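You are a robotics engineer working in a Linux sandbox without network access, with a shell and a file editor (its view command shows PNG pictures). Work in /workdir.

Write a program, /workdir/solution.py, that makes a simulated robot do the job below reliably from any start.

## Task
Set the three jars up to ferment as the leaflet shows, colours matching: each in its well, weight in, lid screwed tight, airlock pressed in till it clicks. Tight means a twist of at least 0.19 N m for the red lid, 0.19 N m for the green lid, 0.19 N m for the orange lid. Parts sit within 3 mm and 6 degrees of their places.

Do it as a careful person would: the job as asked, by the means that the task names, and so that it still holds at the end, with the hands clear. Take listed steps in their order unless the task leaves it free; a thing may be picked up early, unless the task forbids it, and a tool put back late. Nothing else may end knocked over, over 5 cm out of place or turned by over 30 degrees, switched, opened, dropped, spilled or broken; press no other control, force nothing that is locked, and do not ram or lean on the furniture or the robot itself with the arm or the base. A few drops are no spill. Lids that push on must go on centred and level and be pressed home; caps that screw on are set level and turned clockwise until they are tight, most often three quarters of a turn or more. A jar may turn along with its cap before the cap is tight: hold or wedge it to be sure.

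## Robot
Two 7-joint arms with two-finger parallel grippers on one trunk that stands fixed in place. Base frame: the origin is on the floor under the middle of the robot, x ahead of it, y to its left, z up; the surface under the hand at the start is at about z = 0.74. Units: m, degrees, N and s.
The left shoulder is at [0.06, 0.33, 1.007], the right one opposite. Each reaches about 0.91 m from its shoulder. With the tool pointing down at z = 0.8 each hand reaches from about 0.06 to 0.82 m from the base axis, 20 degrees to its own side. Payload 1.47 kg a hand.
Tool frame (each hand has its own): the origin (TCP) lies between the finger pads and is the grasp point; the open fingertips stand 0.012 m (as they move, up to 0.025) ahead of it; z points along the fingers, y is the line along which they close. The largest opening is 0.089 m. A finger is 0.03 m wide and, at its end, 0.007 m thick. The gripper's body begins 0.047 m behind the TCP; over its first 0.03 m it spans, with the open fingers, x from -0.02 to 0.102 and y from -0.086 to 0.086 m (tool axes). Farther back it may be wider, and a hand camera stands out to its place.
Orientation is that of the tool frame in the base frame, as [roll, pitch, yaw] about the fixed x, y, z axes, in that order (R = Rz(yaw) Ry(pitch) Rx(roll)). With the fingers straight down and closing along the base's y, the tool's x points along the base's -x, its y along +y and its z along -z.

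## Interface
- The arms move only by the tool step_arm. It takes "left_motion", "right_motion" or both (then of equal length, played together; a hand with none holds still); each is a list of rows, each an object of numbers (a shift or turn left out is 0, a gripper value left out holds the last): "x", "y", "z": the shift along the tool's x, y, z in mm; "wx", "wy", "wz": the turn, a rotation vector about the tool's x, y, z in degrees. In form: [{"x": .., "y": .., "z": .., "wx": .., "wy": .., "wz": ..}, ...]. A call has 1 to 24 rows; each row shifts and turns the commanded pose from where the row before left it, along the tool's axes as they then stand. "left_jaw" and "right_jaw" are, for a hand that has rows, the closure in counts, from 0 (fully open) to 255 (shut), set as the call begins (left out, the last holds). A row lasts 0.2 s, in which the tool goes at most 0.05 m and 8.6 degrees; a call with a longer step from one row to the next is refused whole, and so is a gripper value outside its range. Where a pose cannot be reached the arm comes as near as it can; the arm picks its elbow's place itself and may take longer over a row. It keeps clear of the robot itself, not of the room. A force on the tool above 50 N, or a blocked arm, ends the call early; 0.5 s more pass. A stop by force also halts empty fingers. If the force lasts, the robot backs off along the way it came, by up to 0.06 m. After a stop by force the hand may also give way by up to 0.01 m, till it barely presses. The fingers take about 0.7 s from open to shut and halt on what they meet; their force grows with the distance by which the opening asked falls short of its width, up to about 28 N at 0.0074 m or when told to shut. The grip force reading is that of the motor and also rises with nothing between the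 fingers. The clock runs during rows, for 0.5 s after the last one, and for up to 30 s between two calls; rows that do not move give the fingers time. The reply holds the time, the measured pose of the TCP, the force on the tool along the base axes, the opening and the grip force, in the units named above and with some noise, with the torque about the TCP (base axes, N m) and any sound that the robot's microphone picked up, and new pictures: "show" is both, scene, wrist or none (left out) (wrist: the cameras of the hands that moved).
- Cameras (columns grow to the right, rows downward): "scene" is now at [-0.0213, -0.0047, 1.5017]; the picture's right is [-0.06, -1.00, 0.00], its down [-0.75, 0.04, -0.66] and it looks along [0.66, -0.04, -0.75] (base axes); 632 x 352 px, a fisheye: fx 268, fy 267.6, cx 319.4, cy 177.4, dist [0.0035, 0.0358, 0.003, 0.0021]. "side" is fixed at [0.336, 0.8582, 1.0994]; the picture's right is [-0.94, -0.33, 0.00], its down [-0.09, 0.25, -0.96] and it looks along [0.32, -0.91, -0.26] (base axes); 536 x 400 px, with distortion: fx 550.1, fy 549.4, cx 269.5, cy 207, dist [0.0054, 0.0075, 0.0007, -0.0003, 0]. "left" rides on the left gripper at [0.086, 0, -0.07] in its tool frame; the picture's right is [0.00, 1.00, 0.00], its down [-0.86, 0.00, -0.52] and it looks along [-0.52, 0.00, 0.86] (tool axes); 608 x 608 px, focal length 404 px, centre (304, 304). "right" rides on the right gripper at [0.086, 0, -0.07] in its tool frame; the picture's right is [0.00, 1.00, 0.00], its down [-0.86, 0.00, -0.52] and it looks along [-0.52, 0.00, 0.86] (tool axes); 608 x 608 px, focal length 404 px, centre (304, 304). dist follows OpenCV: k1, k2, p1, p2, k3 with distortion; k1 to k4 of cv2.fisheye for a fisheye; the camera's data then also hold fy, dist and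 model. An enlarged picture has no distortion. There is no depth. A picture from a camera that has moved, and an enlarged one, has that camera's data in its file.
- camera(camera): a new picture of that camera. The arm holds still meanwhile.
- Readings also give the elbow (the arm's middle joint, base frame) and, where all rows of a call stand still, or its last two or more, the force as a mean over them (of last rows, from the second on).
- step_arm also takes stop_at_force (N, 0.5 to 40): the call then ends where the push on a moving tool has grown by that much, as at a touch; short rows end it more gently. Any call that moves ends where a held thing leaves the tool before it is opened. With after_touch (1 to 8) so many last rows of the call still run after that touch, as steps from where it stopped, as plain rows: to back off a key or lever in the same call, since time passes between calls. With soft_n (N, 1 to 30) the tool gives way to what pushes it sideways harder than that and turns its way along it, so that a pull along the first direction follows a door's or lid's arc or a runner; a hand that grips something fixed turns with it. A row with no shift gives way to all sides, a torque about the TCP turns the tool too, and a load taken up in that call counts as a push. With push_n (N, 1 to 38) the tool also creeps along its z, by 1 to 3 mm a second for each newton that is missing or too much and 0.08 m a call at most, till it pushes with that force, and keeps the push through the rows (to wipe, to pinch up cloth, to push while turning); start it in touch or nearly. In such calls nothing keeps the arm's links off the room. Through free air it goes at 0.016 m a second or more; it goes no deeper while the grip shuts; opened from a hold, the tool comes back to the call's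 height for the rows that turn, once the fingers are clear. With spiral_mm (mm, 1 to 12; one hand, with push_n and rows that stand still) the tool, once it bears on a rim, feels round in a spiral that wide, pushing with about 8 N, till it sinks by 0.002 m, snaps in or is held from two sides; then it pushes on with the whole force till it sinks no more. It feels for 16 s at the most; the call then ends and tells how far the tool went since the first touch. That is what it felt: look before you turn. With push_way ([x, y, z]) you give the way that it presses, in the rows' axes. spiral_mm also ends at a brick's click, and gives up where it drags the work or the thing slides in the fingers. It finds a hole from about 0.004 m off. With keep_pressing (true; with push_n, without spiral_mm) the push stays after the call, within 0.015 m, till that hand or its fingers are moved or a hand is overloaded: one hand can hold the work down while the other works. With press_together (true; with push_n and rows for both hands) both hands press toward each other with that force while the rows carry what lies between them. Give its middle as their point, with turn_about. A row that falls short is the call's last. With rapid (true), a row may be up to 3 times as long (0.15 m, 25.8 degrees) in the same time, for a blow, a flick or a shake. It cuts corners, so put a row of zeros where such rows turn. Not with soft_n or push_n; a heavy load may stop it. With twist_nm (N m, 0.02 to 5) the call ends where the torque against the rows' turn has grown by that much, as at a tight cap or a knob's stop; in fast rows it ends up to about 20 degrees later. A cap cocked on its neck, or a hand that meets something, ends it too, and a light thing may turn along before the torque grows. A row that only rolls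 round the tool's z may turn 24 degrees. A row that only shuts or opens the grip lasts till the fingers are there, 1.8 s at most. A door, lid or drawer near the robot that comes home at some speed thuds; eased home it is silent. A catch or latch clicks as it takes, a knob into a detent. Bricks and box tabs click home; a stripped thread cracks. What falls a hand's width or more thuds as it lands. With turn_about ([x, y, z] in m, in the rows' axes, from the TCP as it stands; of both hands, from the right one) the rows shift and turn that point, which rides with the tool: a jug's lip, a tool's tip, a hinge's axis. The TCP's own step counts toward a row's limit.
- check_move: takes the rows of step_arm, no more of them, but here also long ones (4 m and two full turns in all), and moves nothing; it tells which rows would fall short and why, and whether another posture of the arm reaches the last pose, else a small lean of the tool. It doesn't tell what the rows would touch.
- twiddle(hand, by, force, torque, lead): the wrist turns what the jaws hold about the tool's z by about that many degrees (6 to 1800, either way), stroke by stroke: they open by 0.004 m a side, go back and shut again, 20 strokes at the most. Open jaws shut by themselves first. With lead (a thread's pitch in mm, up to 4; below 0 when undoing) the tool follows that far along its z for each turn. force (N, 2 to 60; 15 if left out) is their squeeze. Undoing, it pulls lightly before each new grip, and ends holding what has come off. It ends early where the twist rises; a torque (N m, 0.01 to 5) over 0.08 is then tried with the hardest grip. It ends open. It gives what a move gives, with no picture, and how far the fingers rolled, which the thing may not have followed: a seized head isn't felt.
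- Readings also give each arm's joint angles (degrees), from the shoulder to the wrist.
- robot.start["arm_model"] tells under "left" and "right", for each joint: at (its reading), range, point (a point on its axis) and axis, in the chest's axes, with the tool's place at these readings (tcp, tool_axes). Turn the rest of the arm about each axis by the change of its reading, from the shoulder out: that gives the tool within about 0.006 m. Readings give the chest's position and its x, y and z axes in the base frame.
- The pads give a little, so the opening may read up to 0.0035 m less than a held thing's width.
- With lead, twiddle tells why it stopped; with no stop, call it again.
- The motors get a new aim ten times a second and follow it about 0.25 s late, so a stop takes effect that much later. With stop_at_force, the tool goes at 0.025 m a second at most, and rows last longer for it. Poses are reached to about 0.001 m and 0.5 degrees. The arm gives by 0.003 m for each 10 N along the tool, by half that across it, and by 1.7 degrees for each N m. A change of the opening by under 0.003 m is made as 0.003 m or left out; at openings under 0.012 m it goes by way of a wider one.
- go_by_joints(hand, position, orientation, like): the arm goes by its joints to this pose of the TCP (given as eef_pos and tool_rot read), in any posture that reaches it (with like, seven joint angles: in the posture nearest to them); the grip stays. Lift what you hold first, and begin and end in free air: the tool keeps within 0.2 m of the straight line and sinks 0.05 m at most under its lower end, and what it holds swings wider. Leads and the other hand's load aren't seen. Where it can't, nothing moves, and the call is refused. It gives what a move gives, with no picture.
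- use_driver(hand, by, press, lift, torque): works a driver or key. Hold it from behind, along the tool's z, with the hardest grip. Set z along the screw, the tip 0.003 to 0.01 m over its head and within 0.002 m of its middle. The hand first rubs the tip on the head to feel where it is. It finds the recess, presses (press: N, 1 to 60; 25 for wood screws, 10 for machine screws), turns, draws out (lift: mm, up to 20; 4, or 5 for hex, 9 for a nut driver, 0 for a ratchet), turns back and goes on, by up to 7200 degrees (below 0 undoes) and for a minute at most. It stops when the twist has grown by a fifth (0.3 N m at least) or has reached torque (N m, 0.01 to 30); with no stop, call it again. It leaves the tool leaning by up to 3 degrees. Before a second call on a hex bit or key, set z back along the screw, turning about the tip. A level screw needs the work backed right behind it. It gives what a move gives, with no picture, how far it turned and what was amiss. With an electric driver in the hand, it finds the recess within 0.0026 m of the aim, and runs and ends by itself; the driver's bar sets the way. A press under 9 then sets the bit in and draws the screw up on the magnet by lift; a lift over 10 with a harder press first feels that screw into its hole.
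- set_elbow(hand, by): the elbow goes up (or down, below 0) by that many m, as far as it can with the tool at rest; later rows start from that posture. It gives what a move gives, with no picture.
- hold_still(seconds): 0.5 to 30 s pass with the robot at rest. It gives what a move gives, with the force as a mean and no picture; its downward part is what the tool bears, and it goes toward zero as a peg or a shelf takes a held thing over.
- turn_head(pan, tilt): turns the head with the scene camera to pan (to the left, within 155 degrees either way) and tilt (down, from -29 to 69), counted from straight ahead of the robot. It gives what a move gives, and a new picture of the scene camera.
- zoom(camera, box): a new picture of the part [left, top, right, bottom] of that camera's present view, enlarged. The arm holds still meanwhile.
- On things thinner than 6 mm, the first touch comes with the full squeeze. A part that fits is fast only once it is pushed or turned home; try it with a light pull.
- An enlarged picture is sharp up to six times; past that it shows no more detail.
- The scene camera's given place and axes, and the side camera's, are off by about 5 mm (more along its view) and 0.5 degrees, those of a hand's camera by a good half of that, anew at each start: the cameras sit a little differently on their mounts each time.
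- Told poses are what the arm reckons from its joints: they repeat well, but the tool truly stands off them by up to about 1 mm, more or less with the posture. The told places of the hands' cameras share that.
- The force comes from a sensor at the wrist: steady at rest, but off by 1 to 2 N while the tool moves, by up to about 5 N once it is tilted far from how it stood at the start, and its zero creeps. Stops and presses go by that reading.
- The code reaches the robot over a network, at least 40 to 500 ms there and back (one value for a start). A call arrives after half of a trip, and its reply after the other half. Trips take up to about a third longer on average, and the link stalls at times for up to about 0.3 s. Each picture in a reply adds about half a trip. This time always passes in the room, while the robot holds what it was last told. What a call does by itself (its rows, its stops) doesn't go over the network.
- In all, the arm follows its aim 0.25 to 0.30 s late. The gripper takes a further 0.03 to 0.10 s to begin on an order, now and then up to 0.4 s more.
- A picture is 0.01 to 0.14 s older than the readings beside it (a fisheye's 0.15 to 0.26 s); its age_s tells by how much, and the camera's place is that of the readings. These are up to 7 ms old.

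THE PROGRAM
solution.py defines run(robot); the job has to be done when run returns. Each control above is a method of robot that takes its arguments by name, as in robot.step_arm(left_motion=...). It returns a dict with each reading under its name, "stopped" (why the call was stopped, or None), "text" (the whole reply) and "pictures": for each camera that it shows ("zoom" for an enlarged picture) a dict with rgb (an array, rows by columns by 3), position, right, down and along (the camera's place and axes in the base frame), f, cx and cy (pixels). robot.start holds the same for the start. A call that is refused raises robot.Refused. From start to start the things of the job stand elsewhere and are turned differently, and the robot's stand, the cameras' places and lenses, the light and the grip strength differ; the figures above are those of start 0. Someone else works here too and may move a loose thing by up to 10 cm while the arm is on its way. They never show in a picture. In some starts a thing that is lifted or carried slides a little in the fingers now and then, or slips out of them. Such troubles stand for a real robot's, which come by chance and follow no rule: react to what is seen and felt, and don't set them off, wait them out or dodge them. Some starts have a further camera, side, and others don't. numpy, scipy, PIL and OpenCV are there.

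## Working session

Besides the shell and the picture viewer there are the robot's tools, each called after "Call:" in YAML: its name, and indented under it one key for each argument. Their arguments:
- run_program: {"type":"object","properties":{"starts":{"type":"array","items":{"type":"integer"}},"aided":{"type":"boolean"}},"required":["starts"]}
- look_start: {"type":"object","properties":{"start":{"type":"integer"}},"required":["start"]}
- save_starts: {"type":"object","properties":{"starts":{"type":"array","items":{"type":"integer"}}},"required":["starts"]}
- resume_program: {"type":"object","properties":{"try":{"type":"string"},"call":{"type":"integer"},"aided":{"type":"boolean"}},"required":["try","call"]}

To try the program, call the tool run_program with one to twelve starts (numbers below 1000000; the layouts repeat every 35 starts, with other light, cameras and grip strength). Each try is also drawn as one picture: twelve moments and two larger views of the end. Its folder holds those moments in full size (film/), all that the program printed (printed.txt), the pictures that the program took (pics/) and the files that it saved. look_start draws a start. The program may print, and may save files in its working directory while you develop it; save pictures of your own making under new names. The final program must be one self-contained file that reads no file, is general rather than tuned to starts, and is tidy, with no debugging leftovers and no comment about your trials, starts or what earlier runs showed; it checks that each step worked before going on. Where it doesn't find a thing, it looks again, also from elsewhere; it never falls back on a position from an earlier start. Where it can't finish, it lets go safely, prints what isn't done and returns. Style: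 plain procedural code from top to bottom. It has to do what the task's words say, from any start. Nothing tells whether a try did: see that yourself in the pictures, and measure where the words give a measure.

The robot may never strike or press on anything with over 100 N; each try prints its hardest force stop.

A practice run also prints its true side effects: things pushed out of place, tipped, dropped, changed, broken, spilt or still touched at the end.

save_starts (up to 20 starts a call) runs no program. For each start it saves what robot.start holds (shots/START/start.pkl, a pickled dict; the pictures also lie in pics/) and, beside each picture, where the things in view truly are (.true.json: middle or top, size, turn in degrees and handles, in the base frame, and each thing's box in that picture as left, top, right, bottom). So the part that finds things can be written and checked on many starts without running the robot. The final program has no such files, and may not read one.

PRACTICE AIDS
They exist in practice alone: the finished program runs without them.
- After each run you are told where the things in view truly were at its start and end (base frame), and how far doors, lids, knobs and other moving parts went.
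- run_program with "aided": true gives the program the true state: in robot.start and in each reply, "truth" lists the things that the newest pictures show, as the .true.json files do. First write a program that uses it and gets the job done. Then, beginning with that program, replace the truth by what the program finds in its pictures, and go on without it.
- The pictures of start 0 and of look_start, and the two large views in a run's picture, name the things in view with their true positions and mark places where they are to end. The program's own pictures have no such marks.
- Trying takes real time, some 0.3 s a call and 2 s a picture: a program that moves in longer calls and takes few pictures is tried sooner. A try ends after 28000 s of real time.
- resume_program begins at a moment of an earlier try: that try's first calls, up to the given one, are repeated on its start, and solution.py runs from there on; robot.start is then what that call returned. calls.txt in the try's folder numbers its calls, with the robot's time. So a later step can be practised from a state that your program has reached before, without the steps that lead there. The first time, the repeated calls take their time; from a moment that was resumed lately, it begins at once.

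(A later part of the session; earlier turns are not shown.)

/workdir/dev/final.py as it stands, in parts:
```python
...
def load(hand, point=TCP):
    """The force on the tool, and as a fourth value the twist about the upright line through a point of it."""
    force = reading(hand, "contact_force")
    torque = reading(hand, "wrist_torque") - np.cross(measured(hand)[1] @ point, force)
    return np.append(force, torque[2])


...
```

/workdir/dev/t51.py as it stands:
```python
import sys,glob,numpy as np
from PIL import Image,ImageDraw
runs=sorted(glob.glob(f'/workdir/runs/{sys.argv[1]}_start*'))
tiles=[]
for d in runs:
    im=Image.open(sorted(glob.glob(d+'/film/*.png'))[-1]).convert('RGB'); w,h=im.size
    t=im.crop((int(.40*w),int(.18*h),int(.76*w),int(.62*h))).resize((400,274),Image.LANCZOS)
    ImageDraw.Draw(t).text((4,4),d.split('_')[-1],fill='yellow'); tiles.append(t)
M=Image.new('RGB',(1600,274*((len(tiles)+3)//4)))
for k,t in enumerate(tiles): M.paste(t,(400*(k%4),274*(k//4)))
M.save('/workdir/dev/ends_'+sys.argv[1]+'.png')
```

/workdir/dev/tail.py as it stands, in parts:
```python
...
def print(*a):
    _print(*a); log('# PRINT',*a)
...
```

Call:
run_program:
  starts: [4000,4003,4006,4009,4012,4015,4018,4021,4024,4027,4030,4033]

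```text
start 4000: the program ran to its end; ended at 1036 s after 633 calls; force stops 0; side effects: none; picture: runs/064_start4000/film.png
truly, at the start (base frame, m): jar board middle [0.722, -0.059, 0.754], turned -90.0 degrees; beet jar middle [0.836, 0.237, 0.794], turned -53.0 degrees; glass weight middle [0.45, 0.264, 0.751], turned -59.0 degrees; bean jar middle [0.693, 0.292, 0.794], turned -72.0 degrees; glass weight middle [0.588, 0.253, 0.751], turned -100.0 degrees; carrot jar middle [0.707, 0.172, 0.794], turned -98.0 degrees; glass weight middle [0.542, 0.029, 0.751], turned -106.0 degrees; red lid middle [0.494, -0.393, 0.75], turned -122.0 degrees; red airlock middle [0.732, -0.361, 0.793], turned -69.0 degrees; green lid middle [0.615, -0.38, 0.75], turned -84.0 degrees; green airlock middle [0.757, -0.427, 0.793], turned -69.0 degrees; orange lid middle [0.566, -0.134, 0.75], turned -57.0 degrees; orange airlock middle [0.708, -0.296, 0.793], turned -69.0 degrees
truly, at the end (base frame, m): jar board middle [0.723, -0.058, 0.754], turned -90.0 degrees; beet jar middle [0.723, 0.047, 0.802], turned -86.0 degrees; glass weight middle [0.724, -0.058, 0.829], turned -90.0 degrees; bean jar middle [0.723, -0.058, 0.802], turned -110.0 degrees; glass weight middle [0.722, 0.047, 0.829], turned -116.0 degrees; carrot jar middle [0.724, -0.162, 0.802], turned -150.0 degrees; glass weight middle [0.724, -0.161, 0.829], turned -121.0 degrees; red lid middle [0.723, 0.047, 0.854], turned -125.0 degrees; red airlock middle [0.723, 0.047, 0.89], turned 0.0 degrees; green lid middle [0.723, -0.058, 0.854], turned -76.0 degrees; green airlock middle [0.723, -0.058, 0.89], turned -32.0 degrees; orange lid middle [0.724, -0.162, 0.854], turned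 -98.0 degrees; orange airlock middle [0.724, -0.162, 0.89], turned -66.0 degrees
The green weight: it slipped out of the fingers.
All three jars are set up.

start 4003: the program ran to its end; ended at 1301 s after 831 calls; force stops 0; side effects: none; picture: runs/064_start4003/film.png
truly, at the start (base frame, m): jar board middle [0.698, -0.043, 0.754], turned -87.0 degrees; beet jar middle [0.85, 0.201, 0.794], turned -87.0 degrees; glass weight middle [0.591, 0.315, 0.751], turned -92.0 degrees; bean jar middle [0.666, 0.41, 0.794], turned -122.0 degrees; glass weight middle [0.663, 0.224, 0.751], turned -117.0 degrees; carrot jar middle [0.751, 0.198, 0.794], turned -84.0 degrees; glass weight middle [0.525, 0.172, 0.751], turned -100.0 degrees; red lid middle [0.564, -0.423, 0.75], turned -98.0 degrees; red airlock middle [0.716, -0.398, 0.793], turned -104.0 degrees; green lid middle [0.489, -0.292, 0.75], turned -68.0 degrees; green airlock middle [0.7, -0.466, 0.793], turned -104.0 degrees; orange lid middle [0.575, -0.195, 0.75], turned -114.0 degrees; orange airlock middle [0.733, -0.33, 0.793], turned -104.0 degrees
truly, at the end (base frame, m): jar board middle [0.7, -0.039, 0.754], turned -87.0 degrees; beet jar middle [0.696, 0.067, 0.802], turned -96.0 degrees; glass weight middle [0.698, 0.066, 0.829], turned -116.0 degrees; bean jar middle [0.7, -0.038, 0.802], turned -175.0 degrees; glass weight middle [0.7, -0.039, 0.829], turned -159.0 degrees; carrot jar middle [0.705, -0.143, 0.802], turned -153.0 degrees; glass weight middle [0.706, -0.144, 0.829], turned -134.0 degrees; red lid middle [0.696, 0.067, 0.854], turned -95.0 degrees; red airlock middle [0.696, 0.067, 0.89], turned -117.0 degrees; green lid middle [0.7, -0.038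, 0.854], turned -92.0 degrees; green airlock middle [0.7, -0.038, 0.89], turned -64.0 degrees; orange lid middle [0.705, -0.143, 0.854], turned -126.0 degrees; orange airlock middle [0.705, -0.143, 0.89], turned -88.0 degrees; airlock stand middle [0.716, -0.398, 0.754], turned -104.0 degrees
The red weight: its jar is not seen in its well.
All three jars are set up.

start 4006: the program ran to its end; ended at 1161 s after 596 calls; force stops 0; side effects: none; picture: runs/064_start4006/film.png
truly, at the start (base frame, m): jar board middle [0.674, -0.043, 0.754], turned -88.0 degrees; beet jar middle [0.849, 0.224, 0.794], turned -111.0 degrees; glass weight middle [0.472, 0.246, 0.751], turned -58.0 degrees; bean jar middle [0.829, 0.335, 0.794], turned -79.0 degrees; glass weight middle [0.595, 0.275, 0.751], turned -109.0 degrees; carrot jar middle [0.728, 0.185, 0.794], turned -109.0 degrees; glass weight middle [0.528, 0.074, 0.751], turned -51.0 degrees; red lid middle [0.515, -0.373, 0.75], turned -80.0 degrees; red airlock middle [0.734, -0.364, 0.793], turned -76.0 degrees; green lid middle [0.514, -0.221, 0.75], turned -75.0 degrees; green airlock middle [0.752, -0.432, 0.793], turned -76.0 degrees; orange lid middle [0.618, -0.275, 0.75], turned -107.0 degrees; orange airlock middle [0.717, -0.296, 0.793], turned -76.0 degrees; airlock stand middle [0.734, -0.364, 0.754], turned -76.0 degrees
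truly, at the end (base frame, m): jar board middle [0.675, -0.042, 0.754], turned -88.0 degrees; beet jar middle [0.671, 0.064, 0.802], turned -129.0 degrees; glass weight middle [0.675, -0.043, 0.829], turned -86.0 degrees; bean jar middle [0.675, -0.043, 0.802], turned -103.0 degrees; glass weight middle [0.671, 0.063, 0.829], turned -116.0 degrees; carrot jar middle [0.679, -0.146, 0.802], turned -138.0 degrees; glass weight middle [0.678, -0.147, 0.829], turned -87.0 degrees; red lid middle [0.671, 0.064, 0.854], turned -96.0 degrees; red airlock middle [0.671, 0.064, 0.89], turned 1.0 degrees; green lid middle [0.675, -0.043, 0.854], turned -115.0 degrees; green airlock middle [0.675, -0.043, 0.89], turned -35.0 degrees; orange lid middle [0.679, -0.146, 0.854], turned -167.0 degrees; orange airlock middle [0.679, -0.146, 0.89], turned -59.0 degrees
The red weight: the fingers did not close on it.
All three jars are set up.

start 4009: the program ran to its end; ended at 1130 s after 621 calls; force stops 0; side effects: none; picture: runs/064_start4009/film.png
truly, at the start (base frame, m): jar board middle [0.71, -0.042, 0.754], turned -95.0 degrees; beet jar middle [0.801, 0.32, 0.794], turned -90.0 degrees; glass weight middle [0.523, 0.316, 0.751], turned -59.0 degrees; bean jar middle [0.631, 0.394, 0.794], turned -85.0 degrees; glass weight middle [0.463, 0.106, 0.751], turned -112.0 degrees; carrot jar middle [0.705, 0.197, 0.794], turned -92.0 degrees; glass weight middle [0.474, 0.025, 0.751], turned -60.0 degrees; red lid middle [0.599, -0.426, 0.75], turned -111.0 degrees; red airlock middle [0.714, -0.36, 0.793], turned -97.0 degrees; green lid middle [0.528, -0.24, 0.75], turned -121.0 degrees; green airlock middle [0.706, -0.429, 0.793],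 turned -97.0 degrees; orange lid middle [0.617, -0.267, 0.75], turned -90.0 degrees; orange airlock middle [0.722, -0.29, 0.793], turned -97.0 degrees; airlock stand middle [0.714, -0.36, 0.754], turned -97.0 degrees
truly, at the end (base frame, m): jar board middle [0.712, -0.042, 0.754], turned -95.0 degrees; beet jar middle [0.721, 0.063, 0.802], turned -120.0 degrees; glass weight middle [0.72, 0.064, 0.829], turned -58.0 degrees; bean jar middle [0.713, -0.042, 0.802], turned -120.0 degrees; glass weight middle [0.713, -0.042, 0.829], turned -137.0 degrees; carrot jar middle [0.704, -0.147, 0.802], turned -118.0 degrees; glass weight middle [0.704, -0.148, 0.829], turned -93.0 degrees; red lid middle [0.721, 0.063, 0.854], turned -114.0 degrees; red airlock middle [0.721, 0.063, 0.89], turned -126.0 degrees; green lid middle [0.713, -0.042, 0.854], turned -157.0 degrees; green airlock middle [0.713, -0.042, 0.89], turned -57.0 degrees; orange lid middle [0.704, -0.147, 0.854], turned -145.0 degrees; orange airlock middle [0.704, -0.147, 0.89], turned -82.0 degrees
The red weight: the fingers did not close on it.
All three jars are set up.

start 4012: the program ran to its end; ended at 548 s after 327 calls; force stops 0; side effects: none; picture: runs/064_start4012/film.png
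truly, at the start (base frame, m): jar board middle [0.702, -0.063, 0.754], turned -91.0 degrees; beet jar middle [0.85, 0.29, 0.794], turned -80.0 degrees; glass weight middle [0.658, 0.282, 0.751], turned -73.0 degrees; bean jar middle [0.679, 0.375, 0.794], turned -75.0 degrees; glass weight middle [0.575, 0.274, 0.751], turned -56.0 degrees; carrot jar middle [0.836, 0.187, 0.794], turned -109.0 degrees; glass weight middle [0.583, 0.047, 0.751], turned -128.0 degrees; red lid middle [0.444, -0.402, 0.75], turned -70.0 degrees; red airlock middle [0.736, -0.354, 0.793], turned -107.0 degrees; green lid middle [0.523, -0.285, 0.75], turned -67.0 degrees; green airlock middle [0.716, -0.421, 0.793], turned -107.0 degrees; orange lid middle [0.546, -0.139, 0.75], turned -124.0 degrees; orange airlock middle [0.757, -0.287, 0.793], turned -107.0 degrees
truly, at the end (base frame, m): jar board middle [0.702, -0.063, 0.754], turned -91.0 degrees; beet jar middle [0.85, 0.29, 0.794], turned -80.0 degrees; glass weight middle [0.658, 0.282, 0.751], turned -73.0 degrees; bean jar middle [0.679, 0.375, 0.794], turned -75.0 degrees; glass weight middle [0.575, 0.274, 0.751], turned -56.0 degrees; carrot jar middle [0.937, 0.208, 0.771], turned -70.0 degrees; glass weight middle [0.583, 0.047, 0.751], turned -128.0 degrees; red lid middle [0.444, -0.402, 0.75], turned -70.0 degrees; red airlock middle [0.736, -0.354, 0.793], turned -107.0 degrees; green lid middle [0.523, -0.285, 0.75], turned -67.0 degrees; green airlock middle [0.716, -0.421, 0.793], turned -107.0 degrees; orange lid middle [0.546, -0.139, 0.75], turned -124.0 degrees; orange airlock middle [0.757, -0.287, 0.793], turned -107.0 degrees
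The orange jar: it slipped out of the fingers.
The orange jar: it is nowhere to be seen.
The orange jar: it is out of reach.
The orange jar: it is out of reach.
The orange jar: it is out of reach.
The orange jar: it is out of reach.
The orange jar: it is out of reach.
The orange jar: it is out of reach.
The orange jar: it is nowhere to be seen.
The orange jar: the fingers did not close on it.
The orange jar: it is nowhere to be seen.
The orange jar: it is out of reach.
The orange jar: it is out of reach.
The orange jar: it is out of reach.
Stopping: the orange jar could not be placed.
Not done: the orange jar is not in its well; the green jar is not in its well; the red jar is not in its well; the red weight is not in its jar; the green weight is not in its jar; the orange weight is not in its jar; the red lid is not screwed tight; the green lid is not screwed tight; the orange lid is not screwed tight; the red airlock is not pressed in; the green airlock is not pressed in; the orange airlock is not pressed in.

start 4015: the program ran to its end; ended at 1218 s after 660 calls; force stops 0; side effects: none; picture: runs/064_start4015/film.png
truly, at the start (base frame, m): jar board middle [0.701, -0.047, 0.754], turned -91.0 degrees; beet jar middle [0.88, 0.267, 0.794], turned -75.0 degrees; glass weight middle [0.627, 0.3, 0.751], turned -82.0 degrees; bean jar middle [0.641, 0.402, 0.794], turned -86.0 degrees; glass weight middle [0.454, 0.178, 0.751], turned -87.0 degrees; carrot jar middle [0.675, 0.206, 0.794], turned -127.0 degrees; glass weight middle [0.579, 0.044, 0.751], turned -53.0 degrees; red lid middle [0.464, -0.384, 0.75], turned -101.0 degrees; red airlock middle [0.77, -0.343, 0.793], turned -100.0 degrees; green lid middle [0.559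, -0.366, 0.75], turned -71.0 degrees; green airlock middle [0.758, -0.412, 0.793], turned -100.0 degrees; orange lid middle [0.592, -0.144, 0.75], turned -114.0 degrees; orange airlock middle [0.781, -0.274, 0.793], turned -100.0 degrees; airlock stand middle [0.77, -0.343, 0.754], turned -100.0 degrees
truly, at the end (base frame, m): jar board middle [0.702, -0.046, 0.754], turned -91.0 degrees; beet jar middle [0.705, 0.06, 0.802], turned -116.0 degrees; glass weight middle [0.705, 0.06, 0.829], turned -119.0 degrees; bean jar middle [0.702, -0.045, 0.802], turned -119.0 degrees; glass weight middle [0.702, -0.045, 0.829], turned -116.0 degrees; carrot jar middle [0.7, -0.15, 0.802], turned -150.0 degrees; glass weight middle [0.7, -0.149, 0.829], turned 53.0 degrees; red lid middle [0.705, 0.06, 0.854], turned -111.0 degrees; red airlock middle [0.705, 0.06, 0.89], turned -113.0 degrees; green lid middle [0.702, -0.045, 0.854], turned -88.0 degrees; green airlock middle [0.702, -0.045, 0.89], turned 124.0 degrees; orange lid middle [0.7, -0.15, 0.854], turned 59.0 degrees; orange airlock middle [0.7, -0.15, 0.89], turned -86.0 degrees
The green weight: it slipped out of the fingers.
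The orange weight: it slipped out of the fingers.
The green airlock: it slipped out of the fingers.
All three jars are set up.

start 4018: the program ran to its end; ended at 1171 s after 600 calls; force stops 0; side effects: none; picture: runs/064_start4018/film.png
truly, at the start (base frame, m): jar board middle [0.685, -0.05, 0.754], turned -90.0 degrees; beet jar middle [0.7, 0.279, 0.794], turned -106.0 degrees; glass weight middle [0.509, 0.28, 0.751], turned -72.0 degrees; bean jar middle [0.626, 0.386, 0.794], turned -75.0 degrees; glass weight middle [0.486, 0.113, 0.751], turned -127.0 degrees; carrot jar middle [0.853, 0.169, 0.794], turned -132.0 degrees; glass weight middle [0.578, 0.125, 0.751], turned -112.0 degrees; red lid middle [0.475, -0.334, 0.75], turned -71.0 degrees; red airlock middle [0.7, -0.402, 0.793], turned -84.0 degrees; green lid middle [0.572, -0.327, 0.75], turned -93.0 degrees; green airlock middle [0.708, -0.472, 0.793], turned -84.0 degrees; orange lid middle [0.496, -0.147, 0.75], turned -116.0 degrees; orange airlock middle [0.692, -0.333, 0.793], turned -84.0 degrees
truly, at the end (base frame, m): jar board middle [0.687, -0.049, 0.754], turned -90.0 degrees; beet jar middle [0.687, 0.057, 0.802], turned -129.0 degrees; glass weight middle [0.687, 0.057, 0.829], turned -92.0 degrees; bean jar middle [0.687, -0.048, 0.802], turned -141.0 degrees; glass weight middle [0.688, -0.154, 0.829], turned -157.0 degrees; carrot jar middle [0.688, -0.153, 0.802], turned -156.0 degrees; glass weight middle [0.688, -0.048, 0.829], turned -111.0 degrees; red lid middle [0.687, 0.057, 0.854], turned -75.0 degrees; red airlock middle [0.687, 0.057, 0.89], turned 7.0 degrees; green lid middle [0.687, -0.048, 0.854], turned -145.0 degrees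; green airlock middle [0.687, -0.048, 0.89], turned -49.0 degrees; orange lid middle [0.688, -0.153, 0.854], turned -170.0 degrees; orange airlock middle [0.688, -0.153, 0.89], turned -67.0 degrees; airlock stand middle [0.7, -0.402, 0.754], turned -84.0 degrees
The green jar: it is no longer there.
All three jars are set up.

start 4021: the program ran to its end; ended at 1165 s after 595 calls; force stops 0; side effects: none; picture: runs/064_start4021/film.png
truly, at the start (base frame, m): jar board middle [0.716, -0.053, 0.754], turned -87.0 degrees; beet jar middle [0.83, 0.276, 0.794], turned -73.0 degrees; glass weight middle [0.465, 0.292, 0.751], turned -112.0 degrees; bean jar middle [0.677, 0.325, 0.794], turned -64.0 degrees; glass weight middle [0.453, 0.121, 0.751], turned -72.0 degrees; carrot jar middle [0.839, 0.072, 0.794], turned -85.0 degrees; glass weight middle [0.527, 0.087, 0.751], turned -59.0 degrees; red lid middle [0.542, -0.429, 0.75], turned -119.0 degrees; red airlock middle [0.738, -0.344, 0.793], turned -83.0 degrees; green lid middle [0.482, -0.231, 0.75], turned -119.0 degrees; green airlock middle [0.746, -0.413, 0.793], turned -83.0 degrees; orange lid middle [0.59, -0.131, 0.75], turned -82.0 degrees; orange airlock middle [0.729, -0.274, 0.793], turned -83.0 degrees
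truly, at the end (base frame, m): jar board middle [0.718, -0.052, 0.754], turned -87.0 degrees; beet jar middle [0.713, 0.054, 0.802], turned -100.0 degrees; glass weight middle [0.712, 0.052, 0.829], turned -139.0 degrees; bean jar middle [0.719, -0.052, 0.802], turned -102.0 degrees; glass weight middle [0.724, -0.156, 0.829], turned -114.0 degrees; carrot jar middle [0.724, -0.156, 0.802], turned -118.0 degrees; glass weight middle [0.718, -0.052, 0.829], turned -89.0 degrees; red lid middle [0.713, 0.054, 0.854], turned -117.0 degrees; red airlock middle [0.713, 0.054, 0.89], turned 7.0 degrees; green lid middle [0.719, -0.052, 0.854], turned -157.0 degrees; green airlock middle [0.719, -0.052, 0.89], turned -57.0 degrees; orange lid middle [0.724, -0.156, 0.854], turned -147.0 degrees; orange airlock middle [0.724, -0.156, 0.89], turned -99.0 degrees
All three jars are set up.

start 4024: the program ran to its end; ended at 1158 s after 574 calls; force stops 0; side effects: none; picture: runs/064_start4024/film.png
truly, at the start (base frame, m): jar board middle [0.724, -0.055, 0.754], turned -84.0 degrees; beet jar middle [0.84, 0.282, 0.794], turned -56.0 degrees; glass weight middle [0.477, 0.242, 0.751], turned -66.0 degrees; bean jar middle [0.64, 0.401, 0.794], turned -60.0 degrees; glass weight middle [0.506, 0.134, 0.751], turned -89.0 degrees; carrot jar middle [0.733, 0.23, 0.794], turned -106.0 degrees; glass weight middle [0.587, 0.096, 0.751], turned -64.0 degrees; red lid middle [0.46, -0.333, 0.75], turned -73.0 degrees; red airlock middle [0.75, -0.354, 0.793], turned -67.0 degrees; green lid middle [0.507, -0.229, 0.75], turned -95.0 degrees; green airlock middle [0.778, -0.418, 0.793], turned -67.0 degrees; orange lid middle [0.605, -0.298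, 0.75], turned -92.0 degrees; orange airlock middle [0.723, -0.289, 0.793], turned -67.0 degrees
truly, at the end (base frame, m): jar board middle [0.725, -0.054, 0.754], turned -84.0 degrees; beet jar middle [0.714, 0.051, 0.802], turned -84.0 degrees; glass weight middle [0.714, 0.051, 0.829], turned -79.0 degrees; bean jar middle [0.726, -0.054, 0.802], turned -92.0 degrees; glass weight middle [0.736, -0.157, 0.829], turned -128.0 degrees; carrot jar middle [0.736, -0.158, 0.802], turned -133.0 degrees; glass weight middle [0.726, -0.054, 0.829], turned -88.0 degrees; red lid middle [0.714, 0.051, 0.854], turned -92.0 degrees; red airlock middle [0.714, 0.051, 0.89], turned 8.0 degrees; green lid middle [0.726, -0.054, 0.854], turned -128.0 degrees; green airlock middle [0.726, -0.054, 0.89], turned -45.0 degrees; orange lid middle [0.736, -0.158, 0.854], turned -94.0 degrees; orange airlock middle [0.736, -0.158, 0.89], turned -68.0 degrees
All three jars are set up.

start 4027: the program ran to its end; ended at 1038 s after 585 calls; force stops 0; side effects: none; picture: runs/064_start4027/film.png
truly, at the start (base frame, m): jar board middle [0.72, -0.053, 0.754], turned -88.0 degrees; beet jar middle [0.794, 0.281, 0.794], turned -77.0 degrees; glass weight middle [0.574, 0.291, 0.751], turned -70.0 degrees; bean jar middle [0.69, 0.39, 0.794], turned -106.0 degrees; glass weight middle [0.472, 0.203, 0.751], turned -116.0 degrees; carrot jar middle [0.703, 0.202, 0.794], turned -77.0 degrees; glass weight middle [0.53, 0.017, 0.751], turned -56.0 degrees; red lid middle [0.559, -0.437, 0.75], turned -110.0 degrees; red airlock middle [0.711, -0.396, 0.793], turned -96.0 degrees; green lid middle [0.468, -0.266, 0.75], turned -87.0 degrees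; green airlock middle [0.704, -0.465, 0.793], turned -96.0 degrees; orange lid middle [0.499, -0.163, 0.75], turned -119.0 degrees; orange airlock middle [0.719, -0.326, 0.793], turned -96.0 degrees; airlock stand middle [0.711, -0.396, 0.754], turned -96.0 degrees
truly, at the end (base frame, m): jar board middle [0.721, -0.052, 0.754], turned -89.0 degrees; beet jar middle [0.718, 0.053, 0.802], turned -111.0 degrees; glass weight middle [0.717, 0.053, 0.829], turned -103.0 degrees; bean jar middle [0.721, -0.051, 0.802], turned -145.0 degrees; glass weight middle [0.721, -0.051, 0.829], turned -147.0 degrees; carrot jar middle [0.724, -0.157, 0.802], turned -106.0 degrees; glass weight middle [0.724, -0.156, 0.829], turned -77.0 degrees; red lid middle [0.718, 0.053, 0.854], turned -112.0 degrees; red airlock middle [0.718, 0.053, 0.89], turned -126.0 degrees; green lid middle [0.721, -0.051, 0.854], turned -123.0 degrees; green airlock middle [0.721, -0.051, 0.89], turned -56.0 degrees; orange lid middle [0.724, -0.157, 0.854], turned -164.0 degrees; orange airlock middle [0.724, -0.157, 0.89], turned -85.0 degrees; airlock stand middle [0.711, -0.396, 0.754], turned -96.0 degrees
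The orange jar: it slipped out of the fingers.
The orange jar: it slipped out of the fingers.
All three jars are set up.

start 4030: the program ran to its end; ended at 922 s after 536 calls; force stops 0; side effects: none; picture: runs/064_start4030/film.png
truly, at the start (base frame, m): jar board middle [0.685, -0.05, 0.754], turned -90.0 degrees; beet jar middle [0.866, 0.218, 0.794], turned -49.0 degrees; glass weight middle [0.617, 0.293, 0.751], turned -126.0 degrees; bean jar middle [0.714, 0.328, 0.794], turned -86.0 degrees; glass weight middle [0.487, 0.106, 0.751], turned -115.0 degrees; carrot jar middle [0.676, 0.186, 0.794], turned -93.0 degrees; glass weight middle [0.562, 0.088, 0.751], turned -120.0 degrees; red lid middle [0.593, -0.463, 0.75], turned -108.0 degrees; red airlock middle [0.756, -0.336, 0.793], turned -90.0 degrees; green lid middle [0.539, -0.335, 0.75], turned -77.0 degrees; green airlock middle [0.757, -0.406, 0.793], turned -90.0 degrees; orange lid middle [0.667, -0.298, 0.75], turned -102.0 degrees; orange airlock middle [0.756, -0.266, 0.793], turned -90.0 degrees
truly, at the end (base frame, m): jar board middle [0.686, -0.049, 0.754], turned -90.0 degrees; beet jar middle [0.685, 0.056, 0.802], turned -62.0 degrees; glass weight middle [0.685, 0.056, 0.829], turned -154.0 degrees; bean jar middle [0.686, -0.048, 0.802], turned -114.0 degrees; glass weight middle [0.688, -0.152, 0.829], turned -148.0 degrees; carrot jar middle [0.687, -0.153, 0.802], turned -119.0 degrees; glass weight middle [0.686, -0.047, 0.829], turned -123.0 degrees; red lid middle [0.685, 0.056, 0.854], turned -104.0 degrees; red airlock middle [0.685, 0.056, 0.89], turned 2.0 degrees; green lid middle [0.686, -0.048, 0.854], turned -90.0 degrees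; green airlock middle [0.686, -0.048, 0.89], turned -65.0 degrees; orange lid middle [0.687, -0.153, 0.854], turned 80.0 degrees; orange airlock middle [0.687, -0.153, 0.89], turned -59.0 degrees
All three jars are set up.

start 4033: the program ran to its end; ended at 1095 s after 638 calls; force stops 0; side effects: none; picture: runs/064_start4033/film.png
truly, at the start (base frame, m): jar board middle [0.701, -0.048, 0.754], turned -89.0 degrees; beet jar middle [0.817, 0.167, 0.794], turned -74.0 degrees; glass weight middle [0.467, 0.237, 0.751], turned -91.0 degrees; bean jar middle [0.831, 0.31, 0.794], turned -57.0 degrees; glass weight middle [0.539, 0.262, 0.751], turned -72.0 degrees; carrot jar middle [0.673, 0.223, 0.794], turned -98.0 degrees; glass weight middle [0.589, 0.184, 0.751], turned -58.0 degrees; red lid middle [0.455, -0.345, 0.75], turned -128.0 degrees; red airlock middle [0.694, -0.401, 0.793], turned -100.0 degrees; green lid middle [0.556, -0.377, 0.75], turned -77.0 degrees; green airlock middle [0.682, -0.47, 0.793], turned -100.0 degrees; orange lid middle [0.597, -0.135, 0.75], turned -118.0 degrees; orange airlock middle [0.707, -0.332, 0.793], turned -100.0 degrees; airlock stand middle [0.694, -0.401, 0.754], turned -100.0 degrees
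truly, at the end (base frame, m): jar board middle [0.702, -0.047, 0.754], turned -89.0 degrees; beet jar middle [0.7, 0.059, 0.802], turned -88.0 degrees; glass weight middle [0.705, -0.151, 0.829], turned 158.0 degrees; bean jar middle [0.702, -0.046, 0.802], turned -93.0 degrees; glass weight middle [0.701, 0.059, 0.829], turned -87.0 degrees; carrot jar middle [0.705, -0.151, 0.802], turned -121.0 degrees; glass weight middle [0.703, -0.044, 0.829], turned -96.0 degrees; red lid middle [0.7, 0.059, 0.854], turned -144.0 degrees; red airlock middle [0.7, 0.059, 0.89], turned -115.0 degrees; green lid middle [0.702, -0.046, 0.854], turned -85.0 degrees; green airlock middle [0.702, -0.046, 0.89], turned -54.0 degrees; orange lid middle [0.705, -0.151, 0.854], turned 55.0 degrees; orange airlock middle [0.705, -0.151, 0.89], turned -84.0 degrees; airlock stand middle [0.694, -0.401, 0.754], turned -100.0 degrees
The orange weight: it slipped out of the fingers.
The red lid: it slipped out of the fingers.
All three jars are set up.
```

View /workdir/runs/064_start4012/film.png

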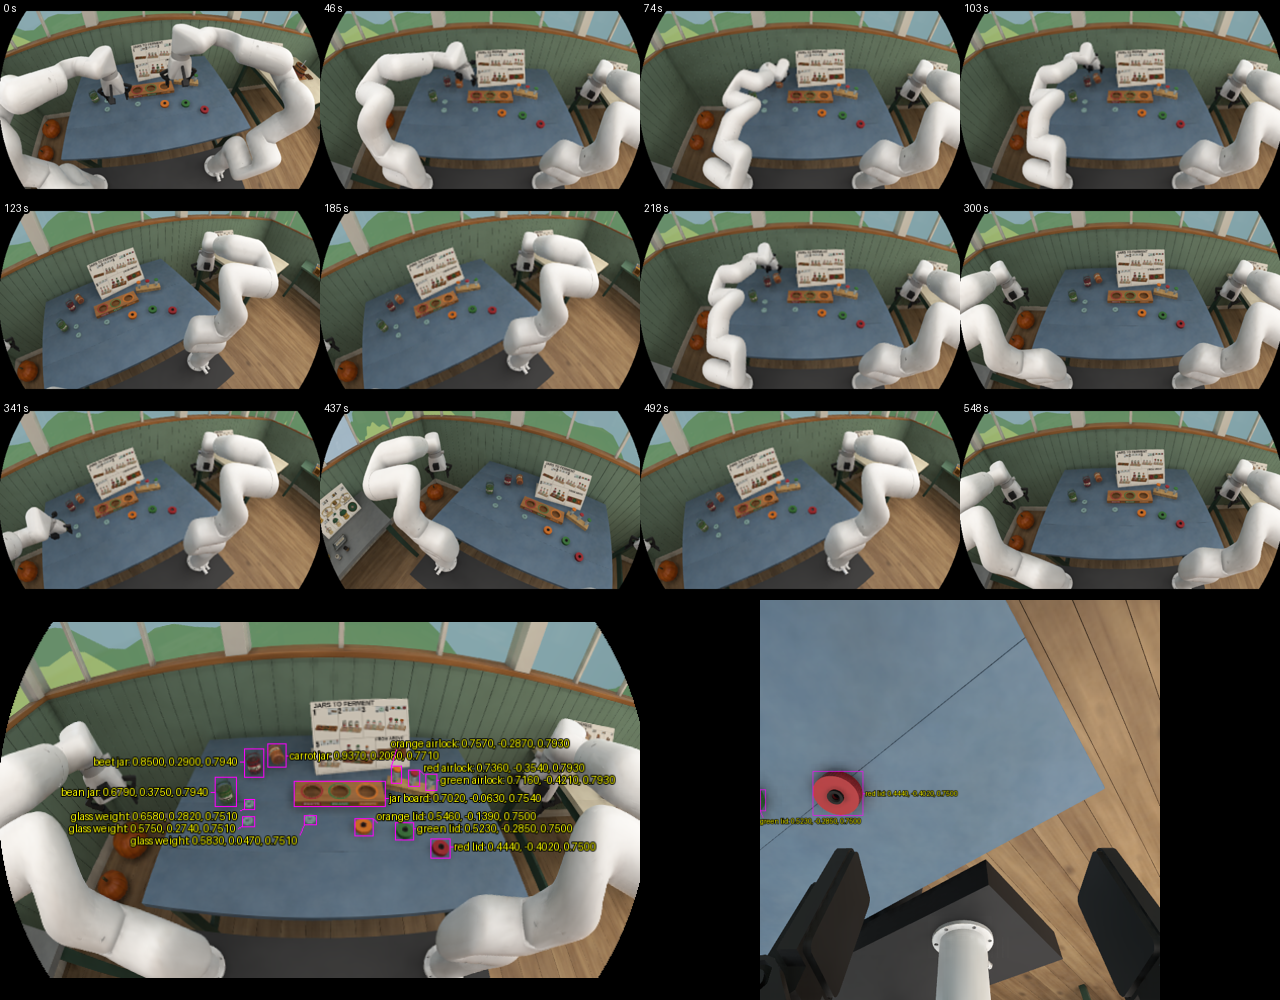

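```bash
cd /workdir && ls runs/064_start4012 runs/064_start4012/pics | head -80; cut -c1-220 runs/064_start4012/calls.txt | sed -n 1,140p; cd dev && python3 t51.py 064
```

```text
runs/064_start4012:
calls.txt
film
film.png
pics
printed.txt
solution.py

runs/064_start4012/pics:
000_left.json
000_left.png
000_right.json
000_right.png
000_scene.json
000_scene.png
000_side.json
000_side.png
004_scene.json
004_scene.png
005_zoom.json
005_zoom.png
006_zoom.json
006_zoom.png
009_right.json
009_right.png
011_right.json
011_right.png
014_right.json
014_right.png
016_right.json
016_right.png
019_right.json
019_right.png
023_left.json
023_left.png
025_left.json
025_left.png
028_left.json
028_left.png
030_left.json
030_left.png
033_left.json
033_left.png
035_left.json
035_left.png
039_left.json
039_left.png
051_left.json
051_left.png
053_left.json
053_left.png
056_left.json
056_left.png
058_left.json
058_left.png
061_scene.json
061_scene.png
062_zoom.json
062_zoom.png
063_zoom.json
063_zoom.png
066_left.json
066_left.png
068_left.json
068_left.png
071_scene.json
071_scene.png
072_zoom.json
072_zoom.png
073_zoom.json
073_zoom.png
075_left.json
075_left.png
078_scene.json
078_scene.png
079_zoom.json
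079_zoom.png
080_zoom.json
080_zoom.png
082_left.json
1 3.5 s go_by_joints
2 7.3 s go_by_joints
3 8.5 s turn_head
4 8.6 s zoom
5 8.7 s zoom
6 22.1 s step_arm
7 22.2 s camera
8 26.8 s step_arm
9 26.8 s camera
10 30.6 s step_arm
11 30.6 s camera
12 34.4 s step_arm
13 34.4 s camera
14 39.5 s step_arm
15 39.5 s camera
16 42.2 s step_arm
17 45.9 s step_arm
18 46.0 s camera
19 49.7 s step_arm
20 49.8 s camera
21 53.6 s step_arm
22 53.7 s camera
23 57.4 s step_arm
24 57.5 s camera
25 62.0 s step_arm
26 62.0 s camera
27 65.0 s step_arm
28 65.0 s camera
29 67.6 s step_arm
30 69.0 s step_arm
31 69.0 s camera
32 69.9 s step_arm
33 73.5 s step_arm
34 75.1 s step_arm
35 77.8 s step_arm
36 79.0 s step_arm
37 80.4 s step_arm
38 81.4 s step_arm
39 84.4 s step_arm
40 84.5 s camera
41 87.2 s step_arm
42 87.3 s camera
43 89.8 s step_arm
44 89.8 s camera
45 91.1 s step_arm
46 91.2 s camera
47 95.8 s step_arm
48 96.9 s turn_head
49 97.0 s zoom
50 97.1 s zoom
51 102.5 s step_arm
52 102.6 s camera
53 106.1 s step_arm
54 106.2 s camera
55 109.8 s step_arm
56 111.2 s turn_head
57 111.3 s zoom
58 111.4 s zoom
59 116.5 s step_arm
60 116.6 s camera
61 121.5 s step_arm
62 123.3 s turn_head
63 123.4 s zoom
64 123.5 s zoom
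65 129.7 s step_arm
66 129.7 s camera
67 132.4 s step_arm
68 132.5 s camera
69 134.3 s step_arm
70 134.4 s camera
71 140.2 s step_arm
72 140.3 s camera
73 142.8 s step_arm
74 142.8 s camera
75 144.7 s step_arm
76 144.8 s camera
77 149.1 s step_arm
78 151.9 s step_arm
79 151.9 s camera
80 153.6 s step_arm
81 153.7 s camera
82 155.6 s step_arm
83 155.6 s camera
84 162.6 s step_arm
85 162.6 s camera
86 165.2 s step_arm
87 165.2 s camera
88 167.1 s step_arm
89 167.2 s camera
90 169.6 s step_arm
91 170.4 s step_arm
92 174.3 s step_arm
93 179.7 s step_arm
94 179.8 s camera
95 184.9 s step_arm
96 186.3 s turn_head
97 186.4 s zoom
98 186.5 s zoom
99 192.6 s step_arm
100 192.6 s camera
101 194.9 s step_arm
102 194.9 s camera
103 196.2 s step_arm
104 196.3 s camera
105 198.7 s step_arm
106 200.3 s step_arm
107 202.8 s step_arm
108 202.9 s camera
109 205.6 s step_arm
110 205.7 s camera
111 207.1 s step_arm
112 207.2 s camera
113 209.2 s step_arm
114 209.3 s camera
115 212.5 s step_arm
116 213.3 s step_arm
117 215.7 s step_arm
118 215.8 s camera
119 218.5 s step_arm
120 218.6 s camera
121 220.0 s step_arm
122 220.1 s camera
123 222.1 s step_arm
124 222.2 s camera
125 225.4 s step_arm
126 226.3 s step_arm
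127 228.7 s step_arm
128 228.8 s camera
129 231.5 s step_arm
130 231.6 s camera
131 233.1 s step_arm
132 233.2 s camera
133 234.6 s step_arm
134 234.6 s camera
135 237.2 s step_arm
136 238.0 s step_arm
137 240.4 s step_arm
138 240.5 s camera
139 244.0 s step_arm
140 244.1 s camera
```

```bash
cd /workdir/runs/064_start4012 && ls pics | grep png | tr '\n' ' ' | cut -c1-900; python3 - <<'E'
import cv2,numpy as np,glob,json
names=['033_left','035_left','039_left','051_left','053_left','056_left','058_left','066_left','068_left','075_left','082_left','062_zoom']
ims=[]
for n in names:
    im=cv2.imread(f'pics/{n}.png'); im=cv2.resize(im,(400,400)); cv2.putText(im,n,(5,20),0,0.6,(0,255,255),2); ims.append(im)
    j=json.load(open(f'pics/{n}.json')); print(n, np.round(j['position'],3), np.round(j['along'],2))
cv2.imwrite('/workdir/dev/m.png',np.vstack([np.hstack(ims[i:i+4]) for i in (0,4,8)]))
E
```

```text
000_left.png 000_right.png 000_scene.png 000_side.png 004_scene.png 005_zoom.png 006_zoom.png 009_right.png 011_right.png 014_right.png 016_right.png 019_right.png 023_left.png 025_left.png 028_left.png 030_left.png 033_left.png 035_left.png 039_left.png 051_left.png 053_left.png 056_left.png 058_left.png 061_scene.png 062_zoom.png 063_zoom.png 066_left.png 068_left.png 071_scene.png 072_zoom.png 073_zoom.png 075_left.png 078_scene.png 079_zoom.png 080_zoom.png 082_left.png 085_left.png 087_left.png 090_left.png 092_left.png 094_left.png 098_right.png 100_right.png 102_right.png 105_right.png 107_right.png 109_right.png 115_left.png 118_scene.png 119_zoom.png 120_zoom.png 122_left.png 124_left.png 127_left.png 131_left.png 133_left.png 136_left.png 138_left.png 142_left.png 145_left.png 147_left.png 149_left.png 153_left.png 156_left.png 158_left.png 160_left.png 164_left.png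 167_left.pn
033_left [ 0.701 -0.17   0.995] [-0.26  0.2  -0.95]
035_left [0.88  0.174 1.003] [-0.17  0.03 -0.98]
039_left [0.868 0.203 0.994] [ 0.01  0.01 -1.  ]
051_left [ 0.701 -0.169  0.994] [-0.26  0.2  -0.94]
053_left [0.882 0.177 1.004] [-0.17  0.03 -0.98]
056_left [0.893 0.264 1.004] [-0.16  0.01 -0.99]
058_left [0.878 0.158 1.003] [-0.16  0.03 -0.99]
066_left [0.885 0.192 1.003] [-0.18  0.03 -0.98]
068_left [0.885 0.194 1.006] [-0.17  0.03 -0.98]
075_left [0.886 0.209 1.002] [-0.17  0.03 -0.98]
082_left [0.842 0.516 0.996] [-0.27 -0.06 -0.96]
062_zoom [-0.021  0.     1.502] [ 0.67  0.   -0.74]
```

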